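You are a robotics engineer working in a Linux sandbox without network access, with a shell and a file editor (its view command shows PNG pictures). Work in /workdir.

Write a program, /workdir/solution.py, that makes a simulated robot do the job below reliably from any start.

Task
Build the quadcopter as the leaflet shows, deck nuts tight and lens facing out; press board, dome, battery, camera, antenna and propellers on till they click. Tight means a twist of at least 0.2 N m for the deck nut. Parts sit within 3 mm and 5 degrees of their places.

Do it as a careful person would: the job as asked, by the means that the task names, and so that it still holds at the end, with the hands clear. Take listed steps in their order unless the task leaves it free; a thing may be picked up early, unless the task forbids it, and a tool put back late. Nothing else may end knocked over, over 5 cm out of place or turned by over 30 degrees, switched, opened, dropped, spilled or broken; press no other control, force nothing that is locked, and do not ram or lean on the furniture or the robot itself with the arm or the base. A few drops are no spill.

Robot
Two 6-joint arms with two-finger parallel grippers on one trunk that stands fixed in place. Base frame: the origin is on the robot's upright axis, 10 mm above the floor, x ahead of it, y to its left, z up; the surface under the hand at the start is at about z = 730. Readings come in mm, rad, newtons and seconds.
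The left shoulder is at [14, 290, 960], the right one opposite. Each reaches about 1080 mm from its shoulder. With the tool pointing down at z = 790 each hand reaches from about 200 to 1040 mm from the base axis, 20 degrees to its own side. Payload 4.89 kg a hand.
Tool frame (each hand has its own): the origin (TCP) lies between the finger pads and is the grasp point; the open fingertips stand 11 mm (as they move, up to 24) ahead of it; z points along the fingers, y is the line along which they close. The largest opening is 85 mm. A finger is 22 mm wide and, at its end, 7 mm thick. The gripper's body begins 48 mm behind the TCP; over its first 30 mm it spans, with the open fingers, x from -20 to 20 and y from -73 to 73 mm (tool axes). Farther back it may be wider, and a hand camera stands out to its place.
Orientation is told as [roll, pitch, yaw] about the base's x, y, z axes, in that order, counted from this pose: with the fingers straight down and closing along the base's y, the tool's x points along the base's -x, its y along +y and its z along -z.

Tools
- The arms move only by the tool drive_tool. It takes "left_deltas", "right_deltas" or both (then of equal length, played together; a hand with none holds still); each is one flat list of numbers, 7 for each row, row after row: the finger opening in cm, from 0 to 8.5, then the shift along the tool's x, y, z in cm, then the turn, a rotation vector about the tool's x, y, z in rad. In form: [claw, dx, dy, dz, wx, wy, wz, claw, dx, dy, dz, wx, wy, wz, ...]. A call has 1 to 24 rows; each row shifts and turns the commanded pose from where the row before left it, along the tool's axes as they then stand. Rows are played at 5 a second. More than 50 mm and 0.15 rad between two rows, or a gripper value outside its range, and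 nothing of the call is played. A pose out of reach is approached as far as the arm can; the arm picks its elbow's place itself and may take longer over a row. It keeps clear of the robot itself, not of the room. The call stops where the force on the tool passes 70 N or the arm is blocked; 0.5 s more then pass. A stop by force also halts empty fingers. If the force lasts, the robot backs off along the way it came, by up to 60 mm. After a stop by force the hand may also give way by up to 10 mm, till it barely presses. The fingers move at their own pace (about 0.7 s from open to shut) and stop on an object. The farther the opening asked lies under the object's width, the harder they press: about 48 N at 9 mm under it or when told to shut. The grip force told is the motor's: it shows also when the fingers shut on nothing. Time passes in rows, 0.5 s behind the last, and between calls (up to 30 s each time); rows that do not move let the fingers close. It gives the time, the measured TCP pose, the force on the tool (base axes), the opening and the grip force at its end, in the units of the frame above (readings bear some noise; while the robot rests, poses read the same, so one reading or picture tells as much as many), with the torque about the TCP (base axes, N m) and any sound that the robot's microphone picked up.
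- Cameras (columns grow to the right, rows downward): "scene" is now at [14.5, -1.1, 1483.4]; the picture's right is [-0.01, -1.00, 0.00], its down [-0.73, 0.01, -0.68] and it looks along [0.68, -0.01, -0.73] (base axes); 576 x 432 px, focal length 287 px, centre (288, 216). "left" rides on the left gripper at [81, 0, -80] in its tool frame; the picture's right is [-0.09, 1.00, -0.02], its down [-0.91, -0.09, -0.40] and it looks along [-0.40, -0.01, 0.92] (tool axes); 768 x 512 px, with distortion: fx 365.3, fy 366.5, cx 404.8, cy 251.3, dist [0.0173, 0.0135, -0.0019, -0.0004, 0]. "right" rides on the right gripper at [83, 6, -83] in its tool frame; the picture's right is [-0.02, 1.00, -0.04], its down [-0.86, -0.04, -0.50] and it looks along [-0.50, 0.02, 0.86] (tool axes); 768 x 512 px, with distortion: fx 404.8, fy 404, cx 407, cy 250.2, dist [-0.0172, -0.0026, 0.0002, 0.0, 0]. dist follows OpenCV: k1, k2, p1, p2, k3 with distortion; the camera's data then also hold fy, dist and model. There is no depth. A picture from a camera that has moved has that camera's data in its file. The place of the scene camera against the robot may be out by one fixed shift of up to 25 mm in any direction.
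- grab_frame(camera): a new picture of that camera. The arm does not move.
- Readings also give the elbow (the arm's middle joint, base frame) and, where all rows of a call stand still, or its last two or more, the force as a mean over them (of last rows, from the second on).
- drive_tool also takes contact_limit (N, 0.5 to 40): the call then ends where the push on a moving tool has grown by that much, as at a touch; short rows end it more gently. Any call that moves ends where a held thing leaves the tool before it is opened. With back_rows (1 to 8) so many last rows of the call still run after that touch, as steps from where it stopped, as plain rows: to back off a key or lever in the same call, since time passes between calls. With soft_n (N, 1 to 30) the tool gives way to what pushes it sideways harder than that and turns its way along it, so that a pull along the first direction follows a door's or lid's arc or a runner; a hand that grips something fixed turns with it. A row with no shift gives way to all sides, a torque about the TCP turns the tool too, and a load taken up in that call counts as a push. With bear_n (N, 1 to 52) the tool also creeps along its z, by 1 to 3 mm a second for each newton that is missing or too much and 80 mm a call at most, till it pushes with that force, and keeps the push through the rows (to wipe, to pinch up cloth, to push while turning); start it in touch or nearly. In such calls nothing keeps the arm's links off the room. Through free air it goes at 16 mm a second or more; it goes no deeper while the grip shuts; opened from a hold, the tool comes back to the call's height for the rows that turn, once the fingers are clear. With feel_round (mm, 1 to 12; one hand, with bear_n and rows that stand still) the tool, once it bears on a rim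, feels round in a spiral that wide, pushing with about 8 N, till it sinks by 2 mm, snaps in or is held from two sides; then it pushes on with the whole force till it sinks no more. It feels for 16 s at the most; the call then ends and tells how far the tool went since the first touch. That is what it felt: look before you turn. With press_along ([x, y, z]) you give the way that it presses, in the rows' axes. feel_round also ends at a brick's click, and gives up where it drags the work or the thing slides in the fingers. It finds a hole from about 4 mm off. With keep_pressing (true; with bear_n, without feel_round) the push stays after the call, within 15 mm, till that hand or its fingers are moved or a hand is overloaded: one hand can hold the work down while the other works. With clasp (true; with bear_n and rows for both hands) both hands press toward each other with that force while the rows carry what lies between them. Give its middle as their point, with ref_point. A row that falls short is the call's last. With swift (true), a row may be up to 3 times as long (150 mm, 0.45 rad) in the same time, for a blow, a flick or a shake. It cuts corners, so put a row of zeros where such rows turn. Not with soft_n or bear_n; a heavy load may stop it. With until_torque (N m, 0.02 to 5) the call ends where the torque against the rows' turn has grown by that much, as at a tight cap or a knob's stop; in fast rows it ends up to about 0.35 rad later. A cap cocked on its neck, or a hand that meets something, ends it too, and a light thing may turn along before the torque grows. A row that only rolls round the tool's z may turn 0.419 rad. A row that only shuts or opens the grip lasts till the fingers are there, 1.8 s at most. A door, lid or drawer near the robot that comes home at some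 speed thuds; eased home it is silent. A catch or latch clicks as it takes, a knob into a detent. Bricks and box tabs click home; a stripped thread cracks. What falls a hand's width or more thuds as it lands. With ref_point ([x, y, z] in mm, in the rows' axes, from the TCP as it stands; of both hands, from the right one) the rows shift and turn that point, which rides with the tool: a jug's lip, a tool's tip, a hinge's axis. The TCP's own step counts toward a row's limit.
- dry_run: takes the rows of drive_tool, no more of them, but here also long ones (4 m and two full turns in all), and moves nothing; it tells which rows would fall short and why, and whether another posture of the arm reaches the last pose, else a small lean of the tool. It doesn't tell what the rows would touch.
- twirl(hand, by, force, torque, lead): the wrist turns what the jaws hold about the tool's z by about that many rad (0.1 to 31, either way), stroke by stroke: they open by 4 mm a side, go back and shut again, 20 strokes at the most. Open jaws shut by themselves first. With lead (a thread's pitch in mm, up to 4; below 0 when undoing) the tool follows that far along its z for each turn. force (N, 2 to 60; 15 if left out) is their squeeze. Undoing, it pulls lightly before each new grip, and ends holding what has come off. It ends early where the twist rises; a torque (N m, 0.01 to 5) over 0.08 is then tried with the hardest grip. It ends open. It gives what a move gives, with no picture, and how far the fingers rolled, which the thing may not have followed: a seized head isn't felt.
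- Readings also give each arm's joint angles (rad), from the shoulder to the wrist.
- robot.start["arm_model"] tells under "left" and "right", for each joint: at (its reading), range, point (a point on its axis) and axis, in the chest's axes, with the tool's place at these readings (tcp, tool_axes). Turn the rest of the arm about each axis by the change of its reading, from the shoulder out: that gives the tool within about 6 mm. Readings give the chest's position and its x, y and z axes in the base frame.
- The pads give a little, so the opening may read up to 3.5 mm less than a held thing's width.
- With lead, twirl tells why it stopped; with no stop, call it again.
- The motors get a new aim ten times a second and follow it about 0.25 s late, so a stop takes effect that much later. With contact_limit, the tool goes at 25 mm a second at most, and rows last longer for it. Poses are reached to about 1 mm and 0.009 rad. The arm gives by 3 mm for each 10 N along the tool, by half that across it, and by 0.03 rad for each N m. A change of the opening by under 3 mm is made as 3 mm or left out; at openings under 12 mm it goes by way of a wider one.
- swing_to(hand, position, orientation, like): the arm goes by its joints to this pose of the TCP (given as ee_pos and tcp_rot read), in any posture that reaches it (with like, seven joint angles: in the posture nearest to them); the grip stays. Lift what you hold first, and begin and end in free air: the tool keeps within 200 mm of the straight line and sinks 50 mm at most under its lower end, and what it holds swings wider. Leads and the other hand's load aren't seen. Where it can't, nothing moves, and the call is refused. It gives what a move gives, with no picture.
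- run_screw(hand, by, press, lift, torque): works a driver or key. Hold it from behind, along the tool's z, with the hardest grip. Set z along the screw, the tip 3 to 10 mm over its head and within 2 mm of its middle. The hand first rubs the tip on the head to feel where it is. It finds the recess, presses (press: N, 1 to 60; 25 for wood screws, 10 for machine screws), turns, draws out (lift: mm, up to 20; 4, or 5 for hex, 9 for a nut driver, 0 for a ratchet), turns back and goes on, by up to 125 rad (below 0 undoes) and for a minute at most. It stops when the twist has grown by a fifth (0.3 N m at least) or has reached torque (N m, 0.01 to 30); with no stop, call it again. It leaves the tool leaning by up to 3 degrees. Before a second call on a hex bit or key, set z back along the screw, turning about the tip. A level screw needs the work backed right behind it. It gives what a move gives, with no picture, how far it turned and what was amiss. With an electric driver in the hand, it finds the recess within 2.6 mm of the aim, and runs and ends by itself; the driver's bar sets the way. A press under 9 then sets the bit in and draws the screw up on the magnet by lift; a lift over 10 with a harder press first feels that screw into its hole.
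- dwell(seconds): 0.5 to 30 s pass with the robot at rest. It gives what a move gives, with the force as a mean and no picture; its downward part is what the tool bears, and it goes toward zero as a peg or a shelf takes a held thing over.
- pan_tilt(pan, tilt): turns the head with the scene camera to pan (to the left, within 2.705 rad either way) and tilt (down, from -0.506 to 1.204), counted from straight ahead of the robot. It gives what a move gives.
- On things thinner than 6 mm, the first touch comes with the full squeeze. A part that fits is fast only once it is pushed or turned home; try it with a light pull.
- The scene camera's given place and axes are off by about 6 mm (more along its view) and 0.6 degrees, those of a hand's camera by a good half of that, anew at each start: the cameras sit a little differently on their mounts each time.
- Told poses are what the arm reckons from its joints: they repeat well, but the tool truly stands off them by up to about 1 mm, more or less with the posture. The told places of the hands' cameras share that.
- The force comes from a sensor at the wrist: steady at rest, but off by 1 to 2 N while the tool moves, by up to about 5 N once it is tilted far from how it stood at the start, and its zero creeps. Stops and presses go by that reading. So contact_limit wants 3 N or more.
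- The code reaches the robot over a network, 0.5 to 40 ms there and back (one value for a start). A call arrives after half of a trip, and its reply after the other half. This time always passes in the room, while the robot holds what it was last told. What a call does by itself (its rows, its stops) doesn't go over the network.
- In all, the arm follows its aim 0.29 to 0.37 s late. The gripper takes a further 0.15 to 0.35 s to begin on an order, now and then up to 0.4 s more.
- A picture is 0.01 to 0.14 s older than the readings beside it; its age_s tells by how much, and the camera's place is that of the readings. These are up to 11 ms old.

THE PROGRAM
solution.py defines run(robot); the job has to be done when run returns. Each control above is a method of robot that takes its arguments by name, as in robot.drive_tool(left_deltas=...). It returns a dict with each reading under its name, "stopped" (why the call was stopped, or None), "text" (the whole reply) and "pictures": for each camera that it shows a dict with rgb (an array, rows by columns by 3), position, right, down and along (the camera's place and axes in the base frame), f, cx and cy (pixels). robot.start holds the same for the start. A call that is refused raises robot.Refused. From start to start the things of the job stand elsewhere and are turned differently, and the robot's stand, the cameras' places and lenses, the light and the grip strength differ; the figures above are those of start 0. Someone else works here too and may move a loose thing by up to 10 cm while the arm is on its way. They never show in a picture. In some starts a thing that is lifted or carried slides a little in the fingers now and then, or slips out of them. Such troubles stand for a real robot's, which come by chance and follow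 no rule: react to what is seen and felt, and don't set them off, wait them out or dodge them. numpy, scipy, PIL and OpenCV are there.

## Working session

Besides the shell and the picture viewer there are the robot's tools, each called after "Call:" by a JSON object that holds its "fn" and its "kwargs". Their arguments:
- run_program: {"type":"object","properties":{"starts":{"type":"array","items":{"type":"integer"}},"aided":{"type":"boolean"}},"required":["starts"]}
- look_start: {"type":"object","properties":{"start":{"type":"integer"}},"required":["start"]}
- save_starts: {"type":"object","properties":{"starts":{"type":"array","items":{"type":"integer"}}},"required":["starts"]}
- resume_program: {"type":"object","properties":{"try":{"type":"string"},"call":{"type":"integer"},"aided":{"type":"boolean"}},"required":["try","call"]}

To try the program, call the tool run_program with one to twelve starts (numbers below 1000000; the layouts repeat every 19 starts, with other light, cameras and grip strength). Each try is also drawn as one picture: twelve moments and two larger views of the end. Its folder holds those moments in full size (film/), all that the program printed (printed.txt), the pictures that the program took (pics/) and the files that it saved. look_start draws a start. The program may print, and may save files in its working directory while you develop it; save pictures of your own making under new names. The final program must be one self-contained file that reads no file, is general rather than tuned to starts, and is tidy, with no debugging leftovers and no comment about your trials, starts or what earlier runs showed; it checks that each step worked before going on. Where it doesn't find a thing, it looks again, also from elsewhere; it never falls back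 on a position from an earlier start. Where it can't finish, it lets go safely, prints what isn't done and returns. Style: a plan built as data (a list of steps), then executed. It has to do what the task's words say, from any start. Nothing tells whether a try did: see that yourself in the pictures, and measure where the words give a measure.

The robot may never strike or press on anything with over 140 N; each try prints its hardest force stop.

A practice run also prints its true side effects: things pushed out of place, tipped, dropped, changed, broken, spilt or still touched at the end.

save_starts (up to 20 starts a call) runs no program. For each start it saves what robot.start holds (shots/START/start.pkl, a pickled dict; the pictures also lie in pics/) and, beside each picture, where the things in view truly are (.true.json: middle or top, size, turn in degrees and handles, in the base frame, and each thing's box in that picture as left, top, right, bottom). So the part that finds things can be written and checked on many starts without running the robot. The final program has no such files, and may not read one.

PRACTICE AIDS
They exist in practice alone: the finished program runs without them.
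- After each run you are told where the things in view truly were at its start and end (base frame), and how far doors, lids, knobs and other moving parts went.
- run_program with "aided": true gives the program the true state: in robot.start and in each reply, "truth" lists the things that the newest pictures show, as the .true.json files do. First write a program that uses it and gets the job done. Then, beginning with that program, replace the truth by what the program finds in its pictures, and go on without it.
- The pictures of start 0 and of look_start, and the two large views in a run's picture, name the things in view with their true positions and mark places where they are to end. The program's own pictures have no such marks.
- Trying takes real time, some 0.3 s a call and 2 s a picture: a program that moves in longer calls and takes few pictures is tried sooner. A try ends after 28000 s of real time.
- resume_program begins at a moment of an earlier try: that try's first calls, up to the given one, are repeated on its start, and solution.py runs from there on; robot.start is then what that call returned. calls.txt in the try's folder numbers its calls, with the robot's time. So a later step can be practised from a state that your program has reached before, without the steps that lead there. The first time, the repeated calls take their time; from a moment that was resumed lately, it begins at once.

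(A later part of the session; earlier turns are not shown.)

View /workdir/v/all.png

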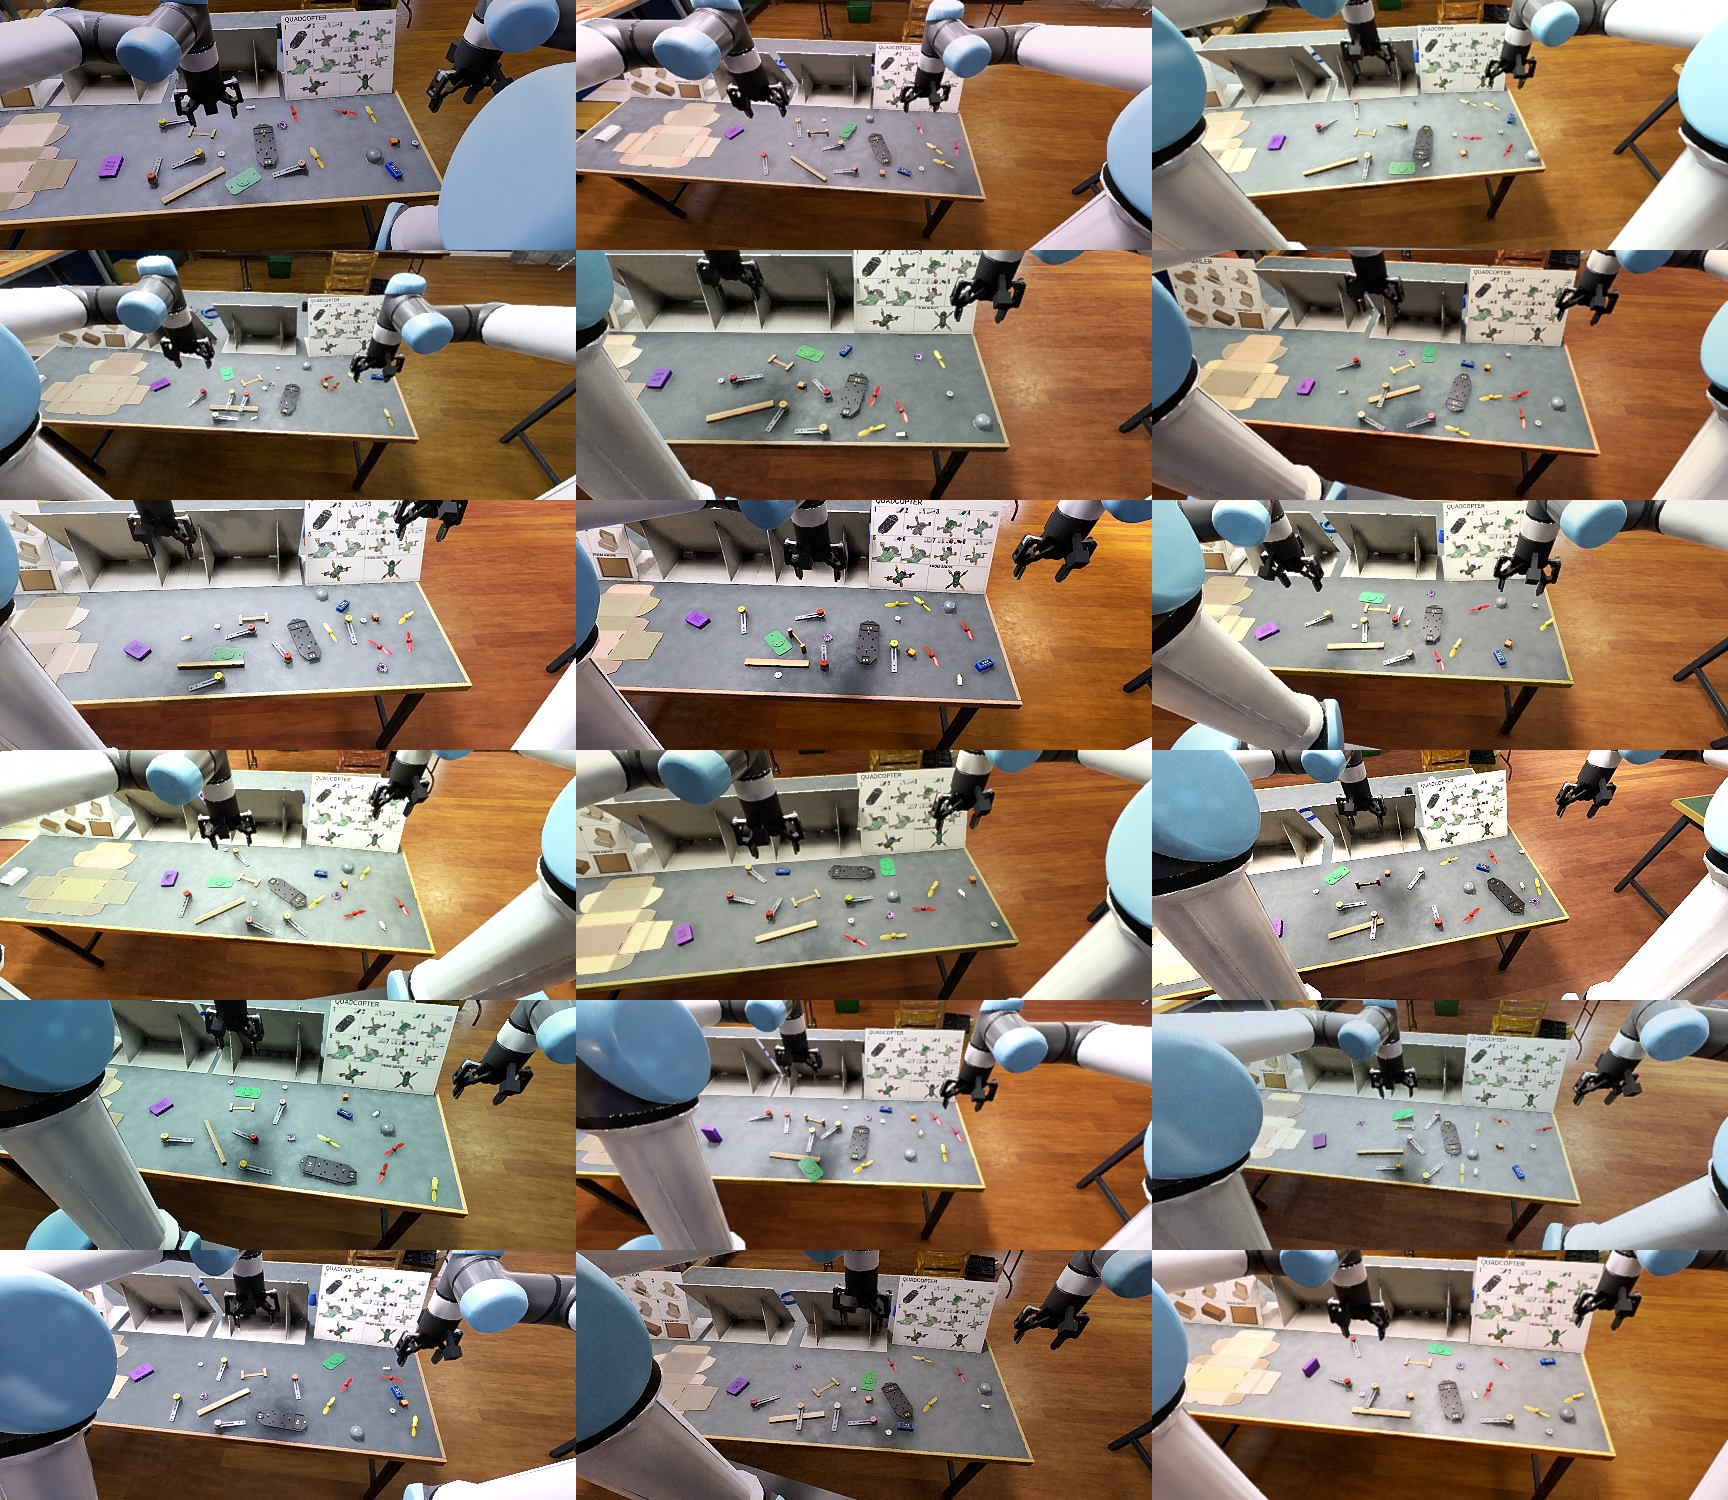

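```bash
cd /workdir; cat > dev/base0.py <<'E'
import numpy as np, pickle, json, time
from scipy.spatial.transform import Rotation as Rot
R0=np.diag([-1.,1,-1])
def rpy(r,p,y): return Rot.from_euler('xyz',[r,p,y]).as_matrix()@R0
class B:
    def __init__(s,robot):
        s.r=robot; s.last=robot.start; s.grip={'left':8.5,'right':8.5}; s.n=0
    def pose(s,h):
        return np.array(s.last[h+'_ee_pos']), rpy(*s.last[h+'_tcp_rot'])
    def move(s,h,p,R=None,grip=None,step=45,hold=0,**kw):
        p0,Ra=s.pose(h)
        if R is None: R=Ra
        if grip is not None: s.grip[h]=grip/10
        p=np.array(p,float)
        w=Rot.from_matrix(Ra.T@R).as_rotvec()
        n=max(1,int(np.ceil(max(np.linalg.norm(p-p0)/step,np.linalg.norm(w)/0.14))))
        rows=[];Rc=Ra
        for i in range(n):
            rows.append([s.grip[h],*(Rc.T@(p-p0)/n/10),*(w/n)])
            Rc=Rc@Rot.from_rotvec(w/n).as_matrix()
        rows+=[[s.grip[h],0,0,0,0,0,0]]*hold
        for i in range(0,len(rows),24):
            s.last=s.r.drive_tool(**{h+'_deltas':[float(x) for r in rows[i:i+24] for x in r]},**kw)
            if s.last['stopped']: print('stopped',s.last['stopped']);break
        return s.last
    def shot(s,h,name):
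        o=s.r.grab_frame(camera=h)
        pickle.dump({'pic':o['pictures'][h],'truth':o.get('truth'),'pose':s.pose(h) if h!='scene' else None},open(f'{name}.pkl','wb'))
        return o
    def camT(s,h):
        p,R=np.array(s.r.start[h+'_ee_pos']),rpy(*s.r.start[h+'_tcp_rot'])
        c=s.r.start['pictures'][h]
        return R.T@(c['position']-p), R.T@c['along']
    def aim(s,h,tgt,R,d):
        c,a=s.camT(h)
        return np.array(tgt)-R@(c+a*d)
E
cat dev/base0.py > solution.py; cat >> solution.py <<'E'
def run(robot):
    b=B(robot)
    print(robot.start.get('truth'))
    print([x for x in dir(robot)])
    t=time.time()
    o=b.move('left',[450,350,1000])
    print(time.time()-t,o['text'],list(o.keys()),list(o['pictures'].keys()))
    R=rpy(0,-0.6,0)
    for i,(y,z,d) in enumerate([(-215,850,330),(-140,900,200),(-290,900,200),(-140,800,200),(-290,800,200)]):
        b.move('right',b.aim('right',[960+(z-850)*.3,y,z],R,d),R)
        o=b.shot('right',f'leaf{i}')
        if i==0: print(o['text'],list(o.keys()))
    b.move('right',[700,-200,900],rpy(0,0,0))
    for i,(p,yaw) in enumerate([(0.5,0),(0,0),(0,1.5),(0.3,-1.5)]):
        R=rpy(0,p,yaw)
        b.move('right',b.aim('right',[844,-77,745],R,200),R)
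        b.shot('right',f'frame{i}')
    for n,c in [('plate',[676,-112,738]),('dome',[572,-195,747]),('batt',[741,-334,741]),('cam',[778,-211,741]),('ant',[632,-422,737]),('prop',[680,-250,738]),('arm',[676,31,747]),('board',[847,103,736])]:
      for j,(p,yaw) in enumerate([(0.3,0),(-.1,1.2)]):
        R=rpy(0,p,yaw)
        b.move('right',b.aim('right',c,R,170),R)
        b.shot('right',f'{n}{j}')
E
```

```text
(no output)
```

Call:
{"fn": "run_program", "kwargs": {"starts": [0], "aided": true}}

```text
start 0: the program ran to its end; ended at 62 s after 52 calls; force stops 0; side effects: none; picture: runs/003_start0/film.png
truly, at the start (base frame, mm): quadcopter frame middle [844.0, -77.0, 746.0], turned 83.0 degrees; red motor arm middle [692.0, 376.0, 747.0], turned 64.0 degrees; yellow motor arm middle [676.0, 31.0, 747.0], turned -19.0 degrees; red motor arm middle [770.0, 58.0, 747.0], turned -91.0 degrees; yellow motor arm middle [547.0, 11.0, 747.0], turned 92.0 degrees; deck plate middle [676.0, -112.0, 738.0], turned -135.0 degrees; deck nut middle [885.0, 273.0, 737.0], turned -125.0 degrees; deck nut middle [650.0, 262.0, 737.0], turned 72.0 degrees; flight board middle [847.0, 103.0, 736.0], turned -124.0 degrees; clear dome middle [572.0, -195.0, 747.0], turned -22.0 degrees; flight battery middle [741.0, -334.0, 741.0], turned 108.0 degrees; flight camera middle [778.0, -211.0, 741.0], turned -100.0 degrees; stub antenna middle [632.0, -422.0, 737.0], turned 111.0 degrees; red propeller middle [513.0, -283.0, 738.0], turned -89.0 degrees; yellow propeller middle [680.0, -250.0, 738.0], turned -25.0 degrees; red propeller middle [837.0, -304.0, 738.0], turned -93.0 degrees
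truly, at the end (base frame, mm): quadcopter frame middle [844.0, -77.0, 746.0], turned 83.0 degrees; red motor arm middle [692.0, 376.0, 747.0], turned 64.0 degrees; yellow motor arm middle [676.0, 31.0, 747.0], turned -19.0 degrees; red motor arm middle [770.0, 58.0, 747.0], turned -91.0 degrees; yellow motor arm middle [547.0, 11.0, 747.0], turned 92.0 degrees; deck plate middle [676.0, -112.0, 738.0], turned -135.0 degrees; deck nut middle [885.0, 273.0, 737.0], turned -125.0 degrees; deck nut middle [650.0, 262.0, 737.0], turned 72.0 degrees; flight board middle [847.0, 103.0, 736.0], turned -124.0 degrees; clear dome middle [572.0, -195.0, 747.0], turned -22.0 degrees; flight battery middle [741.0, -334.0, 741.0], turned 108.0 degrees; flight camera middle [778.0, -211.0, 741.0], turned -100.0 degrees; stub antenna middle [632.0, -422.0, 737.0], turned 111.0 degrees; red propeller middle [513.0, -283.0, 738.0], turned -89.0 degrees; yellow propeller middle [680.0, -250.0, 738.0], turned -25.0 degrees; red propeller middle [837.0, -304.0, 738.0], turned -93.0 degrees
me': 'flight camera', 'centre': [778.0, -211.0, 741.0], 'size': [20.0, 28.0, 21.0], 'yaw': -100.0, 'tilt': 0, 'foot_top_z': [730.0, 752.0]}, {'name': 'stub antenna', 'centre': [632.0, -422.0, 737.0], 'size': [15.0, 15.0, 33.0], 'yaw': 111.0, 'tilt': 94, 'foot_top_z': [729.0, 745.0]}, {'name': 'red propeller', 'centre': [513.0, -283.0, 738.0], 'size': [88.0, 16.0, 16.0], 'yaw': -89.0, 'tilt': 0, 'foot_top_z': [730.0, 746.0]}, {'name': 'yellow propeller', 'centre': [680.0, -250.0, 738.0], 'size': [88.0, 16.0, 16.0], 'yaw': -25.0, 'tilt': 0, 'foot_top_z': [730.0, 746.0]}, {'name': 'red propeller', 'centre': [837.0, -304.0, 738.0], 'size': [88.0, 16.0, 16.0], 'yaw': -93.0, 'tilt': 0, 'foot_top_z': [730.0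, 746.0]}]
['Refused', '__class__', '__copy__', '__deepcopy__', '__delattr__', '__dict__', '__dir__', '__doc__', '__eq__', '__firstlineno__', '__format__', '__ge__', '__getattr__', '__getattribute__', '__getstate__', '__gt__', '__hash__', '__init__', '__init_subclass__', '__le__', '__lt__', '__module__', '__ne__', '__new__', '__reduce__', '__reduce_ex__', '__repr__', '__setattr__', '__sizeof__', '__static_attributes__', '__str__', '__subclasshook__', '__weakref__', '_answer', '_n', 'start']
0.7134580612182617 clock: 1.9
left_ee_pos: [449.1, 349.3, 1000.6]
left_tcp_rot: [-0.004, -0.002, 0.002]
left_ft_force: [0.0, -1.0, 0.2]
left_torque: [0.15, 0.01, 0.0]
left_grip_width: 85.1
left_grasp_force: 0.1
left_joint angles: [-0.169, -0.232, 0.0, 2.143, 1.913, 1.567, -0.168]
left_elbow: [-34.9, 396.8, 1374.0]
right_ee_pos: [562.3, -368.4, 976.8]
right_tcp_rot: [0.0, 0.0, 0.0]
right_ft_force: [0.2, -0.2, -0.4]
right_torque: [0.02, 0.03, 0.01]
right_grip_width: 85.1
right_grasp_force: 0.1
right_joint angles: [-0.166, 0.073, 0.0, 1.932, 2.005, 1.571, -0.168]
right_elbow: [92.0, -418.2, 1384.0]
left joints allow a turn about the tool's z of: [2.793, -3.142]
chest position: [-0.0, 0.0, 960.0]
chest axes: [[1.0, 0.0001, 0.0], [-0.0001, 1.0, 0.0], [0.0, 0.0, 1.0]]
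head pan, tilt: [-0.01, 0.824] ['stopped', 'text', 'clock', 'left_ee_pos', 'left_tcp_rot', 'left_ft_force', 'left_torque', 'left_grip_width', 'left_grasp_force', 'left_joint angles', 'left_elbow', 'right_ee_pos', 'right_tcp_rot', 'right_ft_force', 'right_torque', 'right_grip_width', 'right_grasp_force', 'right_joint angles', 'right_elbow', "left joints allow a turn about the tool's z of", 'chest position', 'chest axes', 'head pan, tilt', 'truth', 'pictures'] []
taken ['stopped', 'text', 'taken', 'truth', 'pictures']
```

```bash
cd /workdir; ls runs/003_start0 runs/003_start0/pics runs/003_start0/film; head -20 runs/003_start0/calls.txt | cut -c1-200; cat > dev/mont.py <<'E'
import sys,pickle,numpy as np,cv2
def load(f):
    if f.endswith('.pkl'): return pickle.load(open(f,'rb'))['pic']['rgb'][...,::-1].copy()
    return cv2.imread(f)
def mont(ims,cols):
    h=max(i.shape[0] for i in ims);w=max(i.shape[1] for i in ims)
    W=np.zeros((h*((len(ims)+cols-1)//cols),w*cols,3),np.uint8)
    for k,i in enumerate(ims): W[k//cols*h:k//cols*h+i.shape[0],k%cols*w:k%cols*w+i.shape[1]]=i
    return W
E
python3 -c "
import sys;sys.path.append('dev')
from mont import *
ims=[cv2.rotate(load(f'runs/003_start0/leaf{i}.pkl'),cv2.ROTATE_180) for i in range(5)]
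cv2.imwrite('v/a.png',cv2.resize(ims[0],None,fx=2,fy=2,interpolation=cv2.INTER_CUBIC))
cv2.imwrite('v/b.png',mont(ims[1:],2))
"
```

```text
runs/003_start0:
ant0.pkl
ant1.pkl
arm0.pkl
arm1.pkl
batt0.pkl
batt1.pkl
board0.pkl
board1.pkl
calls.txt
cam0.pkl
cam1.pkl
dome0.pkl
dome1.pkl
film
film.png
frame0.pkl
frame1.pkl
frame2.pkl
frame3.pkl
leaf0.pkl
leaf1.pkl
leaf2.pkl
leaf3.pkl
leaf4.pkl
pics
plate0.pkl
plate1.pkl
printed.txt
prop0.pkl
prop1.pkl
solution.py

runs/003_start0/film:
00_0s.png
01_5s.png
02_11s.png
03_17s.png
04_23s.png
05_28s.png
06_35s.png
07_43s.png
08_48s.png
09_55s.png
10_62s.png
11_62s.png

runs/003_start0/pics:
000_left.json
000_left.png
000_right.json
000_right.png
000_scene.json
000_scene.png
003_right.json
003_right.png
006_right.json
006_right.png
008_right.json
008_right.png
010_right.json
010_right.png
012_right.json
012_right.png
016_right.json
016_right.png
018_right.json
018_right.png
021_right.json
021_right.png
024_right.json
024_right.png
026_right.json
026_right.png
029_right.json
029_right.png
031_right.json
031_right.png
033_right.json
033_right.png
036_right.json
036_right.png
038_right.json
038_right.png
040_right.json
040_right.png
043_right.json
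043_right.png
045_right.json
045_right.png
048_right.json
048_right.png
050_right.json
050_right.png
052_right.json
052_right.png
055_right.json
055_right.png
057_right.json
057_right.png
059_right.json
059_right.png
062_right.json
062_right.png
1 1.9 s drive_tool
2 3.9 s drive_tool
3 3.9 s grab_frame
4 5.3 s drive_tool
5 5.3 s grab_frame
6 6.8 s drive_tool
7 6.8 s grab_frame
8 8.4 s drive_tool
9 8.4 s grab_frame
10 9.8 s drive_tool
11 9.8 s grab_frame
12 11.5 s drive_tool
13 13.3 s drive_tool
14 13.3 s grab_frame
15 14.6 s drive_tool
16 14.6 s grab_frame
17 17.5 s drive_tool
18 17.5 s grab_frame
19 22.5 s drive_tool
20 22.5 s grab_frame
```

View /workdir/v/b.png

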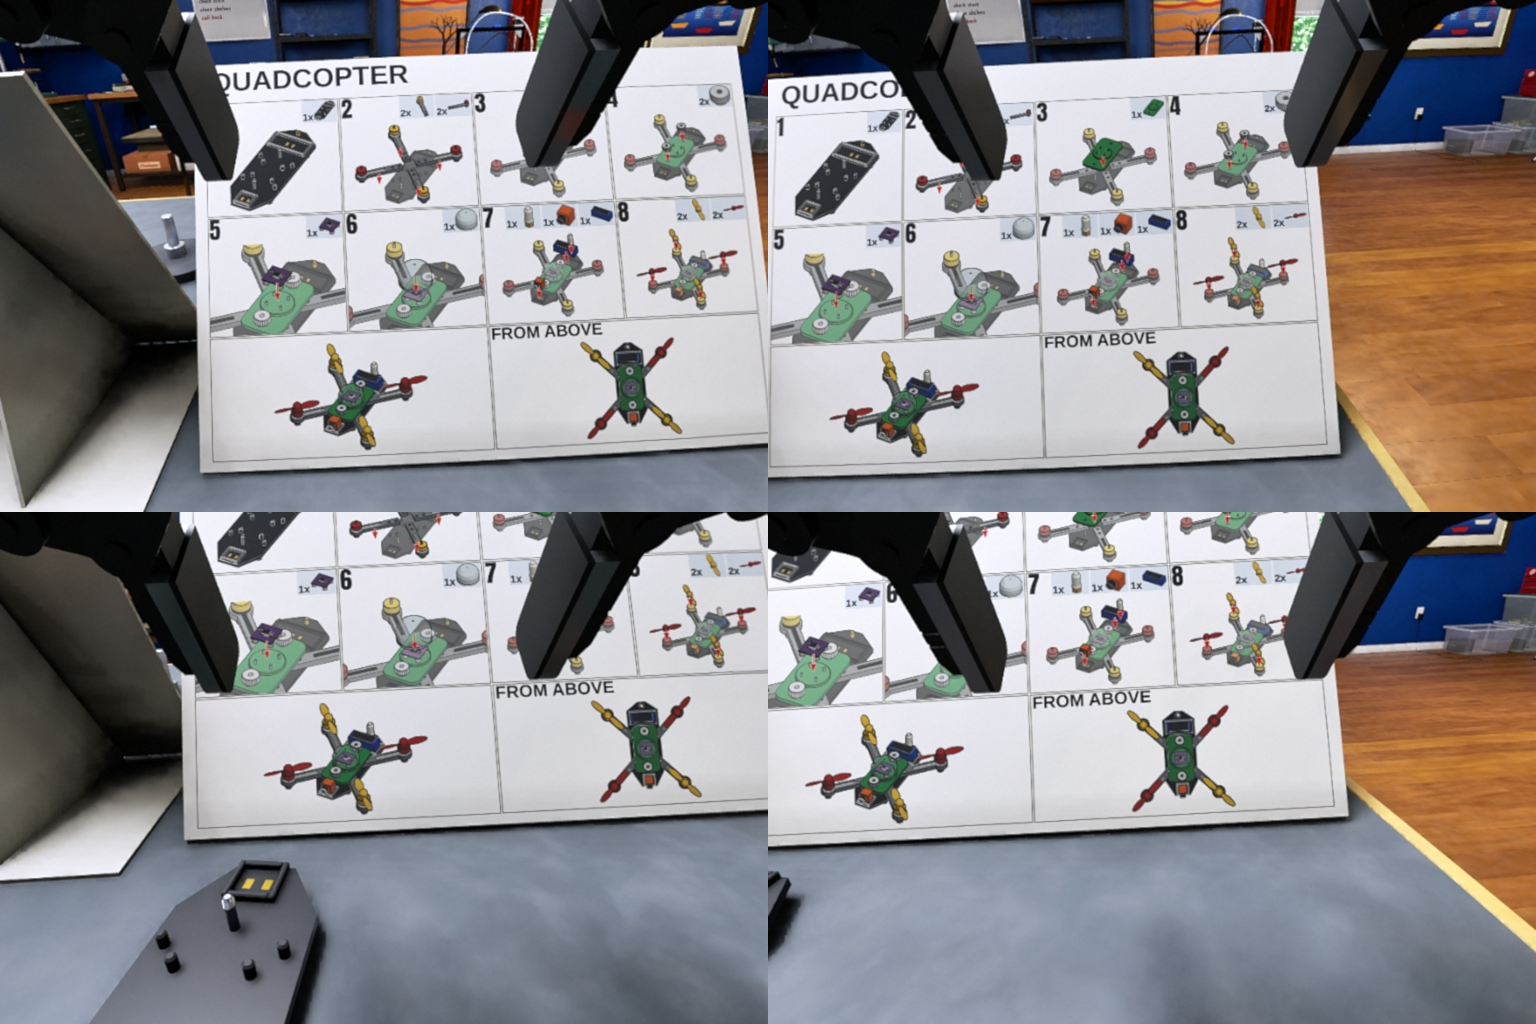

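```bash
cd /workdir; python3 -c "
import sys;sys.path.append('dev')
from mont import *
ims=[load(f'runs/003_start0/frame{i}.pkl') for i in range(4)]
cv2.imwrite('v/a.png',mont(ims,2))
ims=[cv2.resize(load(f'runs/003_start0/{n}{j}.pkl')[110:390,267:547],None,fx=1.5,fy=1.5,interpolation=cv2.INTER_CUBIC) for n in ['plate','dome','batt','cam','ant','prop','arm','board'] for j in range(2)]
cv2.imwrite('v/b.png',mont(ims,4))
"
```

```text
(no output)
```

View /workdir/v/a.png

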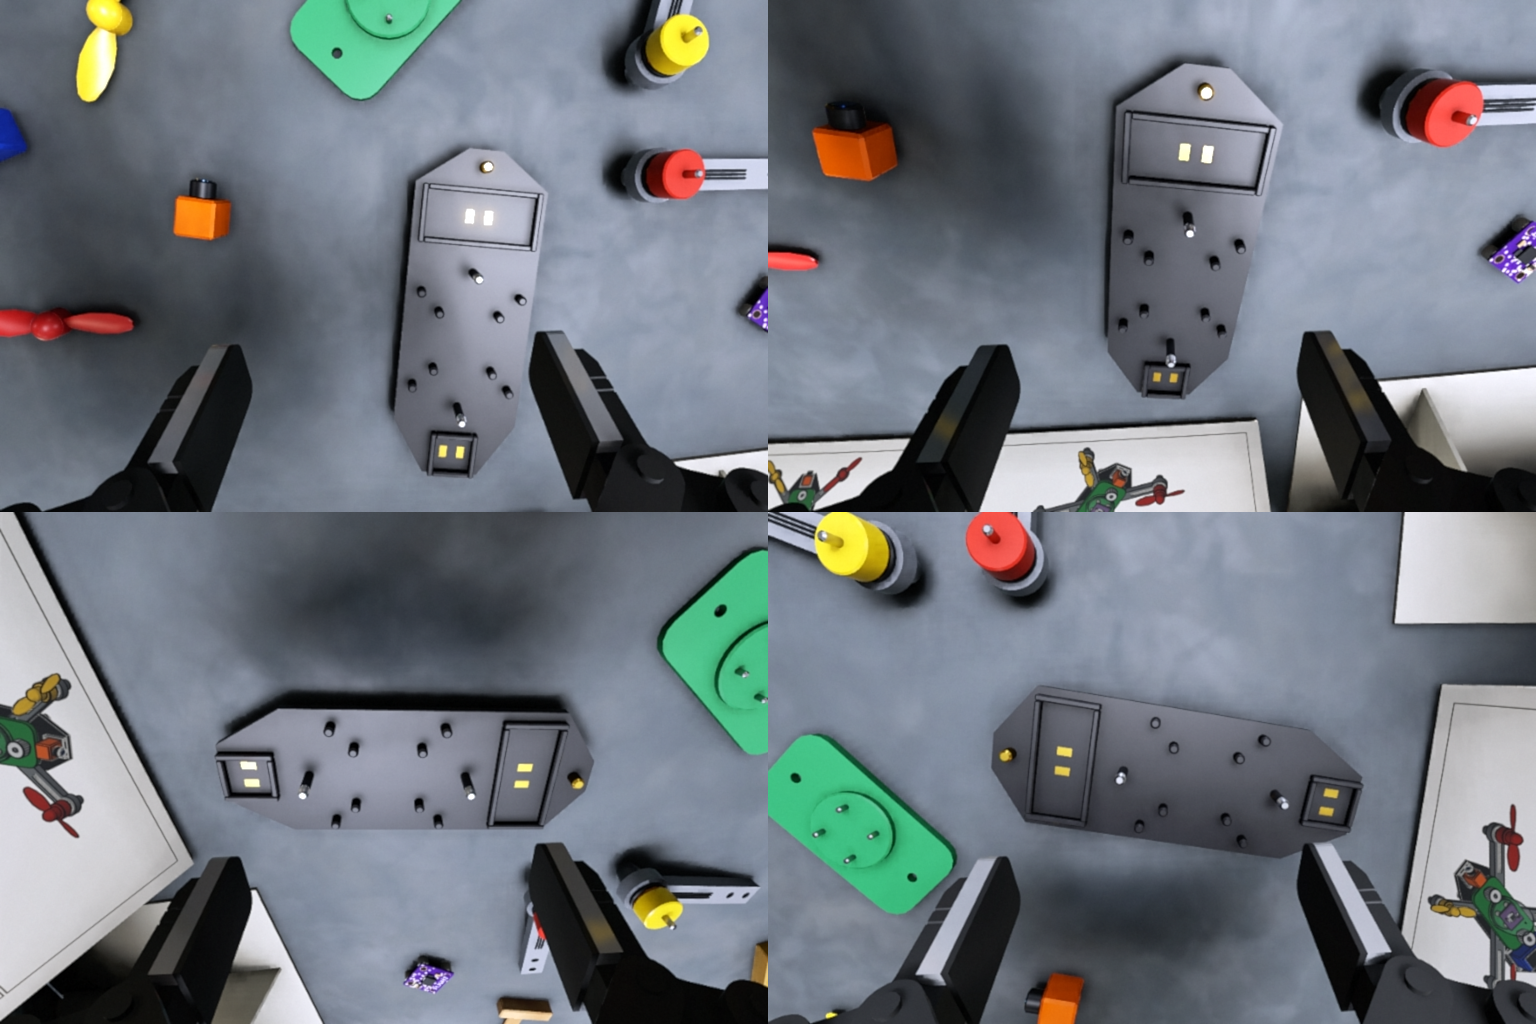

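View /workdir/v/b.png

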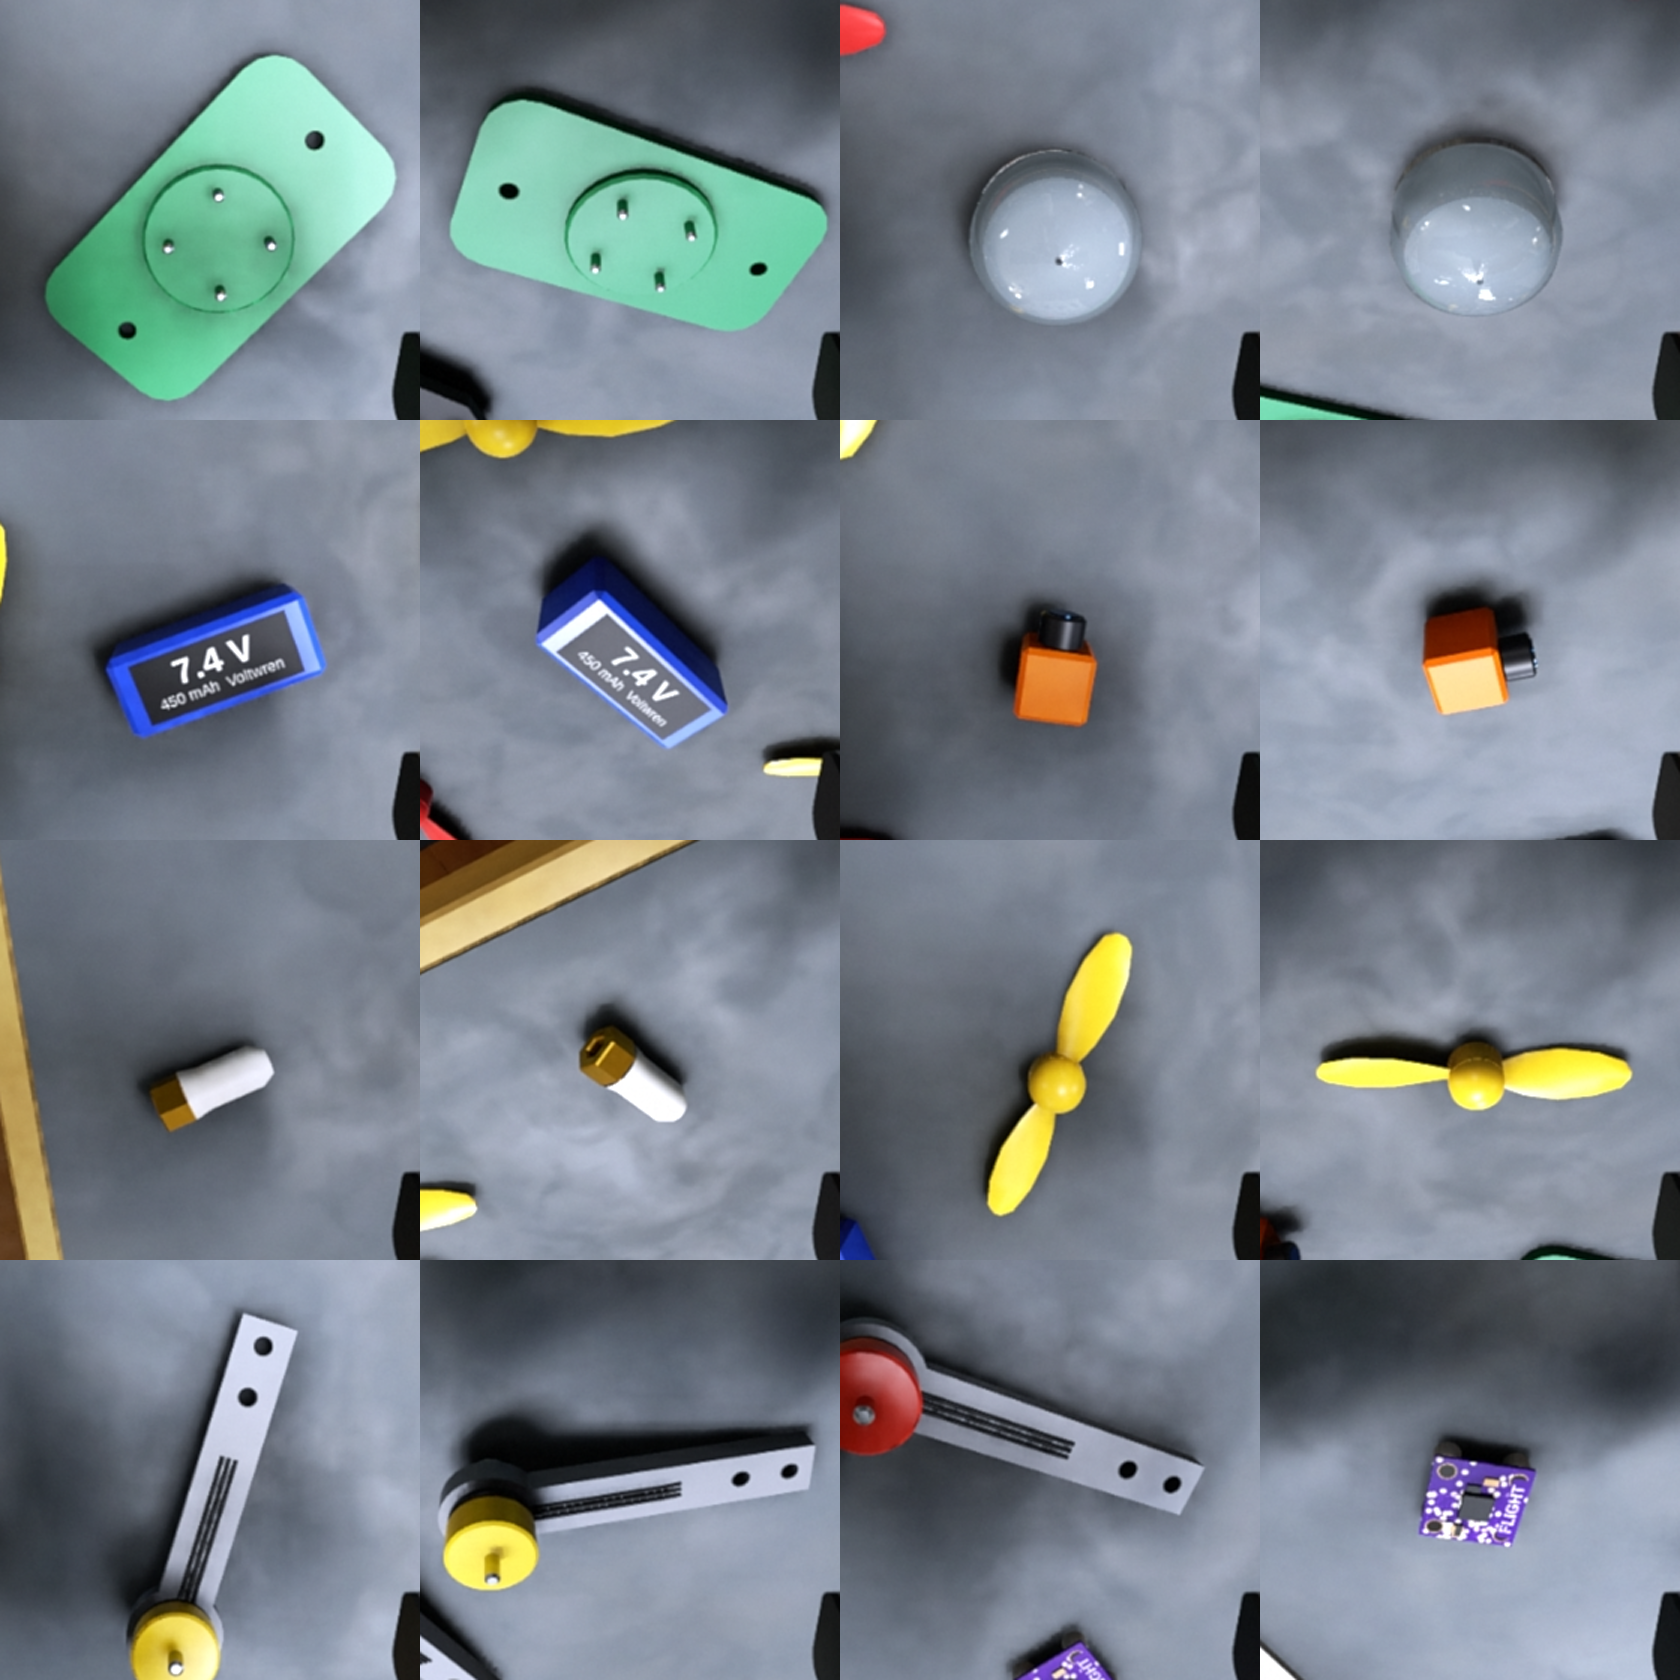

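```bash
cd /workdir; cat dev/base0.py > solution.py; cat >> solution.py <<'E'
def run(robot):
    b=B(robot)
    o=b.move('left',[450,450,1000])
    def pr(tag,o,h='right'): print(tag,o['clock'],o[h+'_ee_pos'],o[h+'_tcp_rot'],o[h+'_ft_force'],o[h+'_grip_width'],o['stopped'])
    pr('m',b.move('right',[650,-350,850],rpy(0,0,0)))
    for d in [(0,0,0),(0,0,0),(.03,0,0),(.03,0,0),(.03,0,0),(.03,0,0),(-.03,0,0),(-.03,0,0),(-.03,0,0),(-.03,0,0),(0,.03,0),(0,.03,0),(0,.03,0),(0,-.03,0),(0,-.03,0),(0,-.03,0),(0,0,1),(0,0,1),(0,0,-1),(0,0,-1),(1,0,0),(-1,0,0),(0,1,0),(0,-1,0),(0,0,0)]:
        b.last=robot.drive_tool(right_deltas=[8.5,*d,0,0,0]); pr(d,b.last)
    pr('dw',robot.dwell(seconds=1)); b.last=robot.dwell(seconds=3); pr('dw',b.last)
    R=rpy(0,-0.75,0)
    for i,(y,z,d) in enumerate([(-100,900,150),(-300,900,150),(-100,850,150),(-300,850,150),(-120,790,150),(-320,790,150)]):
        b.move('right',b.aim('right',[985+(z-730)*.3,y,z],R,d),R,contact_limit=5)
        o=b.shot('right',f'leaf{i}')
    b.move('right',[700,-200,900],rpy(0,0,0))
    k=0
    for n,c,d,vs in [('frame',[844,-77,745],190,[(0.5,0),(0.1,0.8),(0.1,1.6),(0.3,2.4),(-0.4,1.6),(-0.5,0),(-0.45,-1.2),(0.1,-0.8),(0.2,-1.6),(0.3,-2.4)]),
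                  ('plate',[676,-112,738],150,[(0.2,-2.4),(-0.3,-2.4),(-0.3,-0.8),(-0.3,0.8)]),
                  ('arm',[676,31,745],170,[(0.4,1.25),(-0.4,1.25),(-0.3,-0.33),(-0.4,-1.9)]),
                  ('board',[847,103,736],135,[(0.1,-0.5),(-0.3,-0.5),(-0.3,1.0)]),
                  ('nut',[650,262,737],135,[(0.1,1.0),(-0.3,1.5),(-0.3,0)]),
                  ('cam',[778,-211,741],140,[(-0.35,-0.2),(-0.35,1.4),(0.1,2.5)]),
                  ('batt',[741,-334,741],140,[(-0.35,1.9),(-0.35,0.3),(0.1,-1.2)]),
                  ('ant',[632,-422,737],135,[(-0.3,-1.2),(-0.3,0.35),(0.1,0.35),(-0.3,1.9)]),
                  ('prop',[680,-250,738],140,[(-0.3,1.15),(-0.3,-0.44),(0.2,-0.44)]),
                  ('dome',[572,-195,747],150,[(0.3,0),(-0.4,-0.4),(-0.4,1.5)])]:
      for j,(p,yaw) in enumerate(vs):
        R=rpy(0,p,yaw)
        q=b.aim('right',c,R,d)
        b.move('right',b.pose('right')[0]+[0,0,50])
        b.move('right',q+[0,0,50],R)
        b.move('right',q,R,contact_limit=6,hold=2)
        b.shot('right',f'{n}{j}')
E
```

```text
(no output)
```

Call:
{"fn": "run_program", "kwargs": {"starts": [0], "aided": true}}

```text
start 0: the program ran to its end; ended at 341 s after 202 calls; force stops 0; side effects: none; picture: runs/004_start0/film.png
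truly, at the start (base frame, mm): quadcopter frame middle [844.0, -77.0, 746.0], turned 83.0 degrees; red motor arm middle [692.0, 376.0, 747.0], turned 64.0 degrees; yellow motor arm middle [676.0, 31.0, 747.0], turned -19.0 degrees; red motor arm middle [770.0, 58.0, 747.0], turned -91.0 degrees; yellow motor arm middle [547.0, 11.0, 747.0], turned 92.0 degrees; deck plate middle [676.0, -112.0, 738.0], turned -135.0 degrees; deck nut middle [885.0, 273.0, 737.0], turned -125.0 degrees; deck nut middle [650.0, 262.0, 737.0], turned 72.0 degrees; flight board middle [847.0, 103.0, 736.0], turned -124.0 degrees; clear dome middle [572.0, -195.0, 747.0], turned -22.0 degrees; flight battery middle [741.0, -334.0, 741.0], turned 108.0 degrees; flight camera middle [778.0, -211.0, 741.0], turned -100.0 degrees; stub antenna middle [632.0, -422.0, 737.0], turned 111.0 degrees; red propeller middle [513.0, -283.0, 738.0], turned -89.0 degrees; yellow propeller middle [680.0, -250.0, 738.0], turned -25.0 degrees; red propeller middle [837.0, -304.0, 738.0], turned -93.0 degrees
truly, at the end (base frame, mm): quadcopter frame middle [844.0, -77.0, 746.0], turned 83.0 degrees; red motor arm middle [692.0, 376.0, 747.0], turned 64.0 degrees; yellow motor arm middle [676.0, 31.0, 747.0], turned -19.0 degrees; red motor arm middle [770.0, 58.0, 747.0], turned -91.0 degrees; yellow motor arm middle [547.0, 11.0, 747.0], turned 92.0 degrees; deck plate middle [676.0, -112.0, 738.0], turned -135.0 degrees; deck nut middle [885.0, 273.0, 737.0], turned -125.0 degrees; deck nut middle [650.0, 262.0, 737.0], turned 72.0 degrees; flight board middle [847.0, 103.0, 736.0], turned -124.0 degrees; clear dome middle [572.0, -195.0, 747.0], turned -22.0 degrees; flight battery middle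 [741.0, -334.0, 741.0], turned 108.0 degrees; flight camera middle [778.0, -211.0, 741.0], turned -100.0 degrees; red propeller middle [513.0, -283.0, 738.0], turned -89.0 degrees; yellow propeller middle [680.0, -250.0, 738.0], turned -25.0 degrees; red propeller middle [837.0, -304.0, 738.0], turned -93.0 degrees; yellow propeller middle [743.0, -405.0, 738.0], turned -16.0 degrees
m 3.9 [649.7, -350.0, 849.8] [-0.002, 0.003, 0.0] [-0.5, 0.0, 0.1] 85.1 None
(0, 0, 0) 4.8 [649.8, -350.0, 849.5] [0.0, 0.0, 0.0] [-0.4, -0.2, 0.1] 85.1 None
(0, 0, 0) 5.6 [649.8, -350.1, 849.5] [0.0, 0.0, 0.0] [-0.4, -0.3, 0.1] 85.1 None
(0.03, 0, 0) 6.4 [649.8, -350.0, 849.5] [0.0, 0.0, 0.0] [-0.4, -0.2, 0.0] 85.1 None
(0.03, 0, 0) 7.2 [649.8, -350.0, 849.5] [0.0, 0.0, 0.0] [-0.1, -0.2, 0.1] 85.1 None
(0.03, 0, 0) 8.0 [649.8, -350.0, 849.5] [0.0, 0.0, 0.0] [-0.5, -0.3, 0.0] 85.1 None
(0.03, 0, 0) 8.9 [648.9, -350.2, 849.5] [0.0, 0.0, 0.0] [-0.1, -0.2, -0.1] 85.1 None
(-0.03, 0, 0) 9.7 [648.9, -350.1, 849.4] [0.0, 0.0, 0.0] [-0.3, -0.4, 0.2] 85.1 None
(-0.03, 0, 0) 10.5 [648.9, -350.1, 849.4] [0.0, 0.0, 0.0] [-0.3, -0.4, 0.2] 85.1 None
(-0.03, 0, 0) 11.3 [649.8, -349.9, 849.5] [0.0, 0.0, 0.0] [-0.3, -0.2, 0.1] 85.1 None
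(-0.03, 0, 0) 12.2 [649.8, -350.0, 849.5] [0.0, 0.0, 0.0] [-0.3, -0.4, -0.1] 85.1 None
(0, 0.03, 0) 13.0 [649.8, -350.0, 849.5] [0.0, 0.0, 0.0] [-0.4, -0.5, 0.0] 85.1 None
(0, 0.03, 0) 13.8 [649.8, -350.0, 849.5] [0.0, 0.0, 0.0] [-0.4, -0.4, -0.1] 85.1 None
(0, 0.03, 0) 14.6 [649.8, -350.0, 849.5] [0.0, 0.0, 0.0] [-0.4, -0.2, 0.0] 85.1 None
(0, -0.03, 0) 15.5 [649.8, -349.9, 849.5] [0.0, 0.0, 0.0] [-0.3, -0.6, 0.0] 85.1 None
(0, -0.03, 0) 16.3 [649.8, -349.9, 849.5] [0.0, 0.0, 0.0] [-0.4, -0.3, -0.2] 85.1 None
(0, -0.03, 0) 17.1 [649.8, -350.0, 849.5] [0.0, 0.0, 0.0] [-0.4, -0.5, 0.0] 85.1 None
(0, 0, 1) 17.9 [649.8, -350.0, 840.3] [0.0, 0.0, 0.0] [-0.1, 0.0, 0.2] 85.1 None
(0, 0, 1) 18.8 [649.8, -349.9, 830.0] [0.0, 0.0, 0.0] [-0.4, -0.1, 0.4] 85.1 None
(0, 0, -1) 19.6 [649.6, -350.1, 840.1] [0.0, 0.0, 0.0] [-0.1, -0.3, -0.3] 85.1 None
(0, 0, -1) 20.4 [649.8, -349.9, 849.6] [0.0, 0.0, 0.0] [-0.1, 0.1, -0.6] 85.1 None
(1, 0, 0) 21.2 [640.3, -349.9, 849.6] [0.0, 0.0, 0.0] [0.2, -0.3, 0.1] 85.1 None
(-1, 0, 0) 22.1 [649.9, -349.8, 849.6] [0.0, 0.0, 0.0] [-0.8, -0.2, -0.1] 85.1 None
(0, 1, 0) 22.9 [650.1, -340.6, 849.7] [0.0, 0.0, 0.0] [-0.2, -0.4, -0.1] 85.1 None
(0, -1, 0) 23.7 [649.7, -350.7, 849.6] [0.0, 0.0, 0.0] [-0.2, 0.1, 0.0] 85.1 None
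(0, 0, 0) 24.5 [649.7, -350.5, 849.7] [0.0, 0.0, 0.0] [-0.1, 0.2, 0.1] 85.1 None
dw 26.0 [649.7, -350.5, 849.7] [0.0, 0.0, 0.0] [0.1, 0.2, 0.2] 85.1 None
dw 29.5 [649.7, -350.5, 849.7] [0.0, 0.0, 0.0] [-0.2, 0.4, 0.2] 85.1 None
```

```bash
cd /workdir; python3 -c "
import sys;sys.path.append('dev')
from mont import *
ims=[cv2.rotate(load(f'runs/004_start0/leaf{i}.pkl'),cv2.ROTATE_180) for i in range(6)]
cv2.imwrite('v/b.png',mont(ims,2))
"
```

```text
(no output)
```

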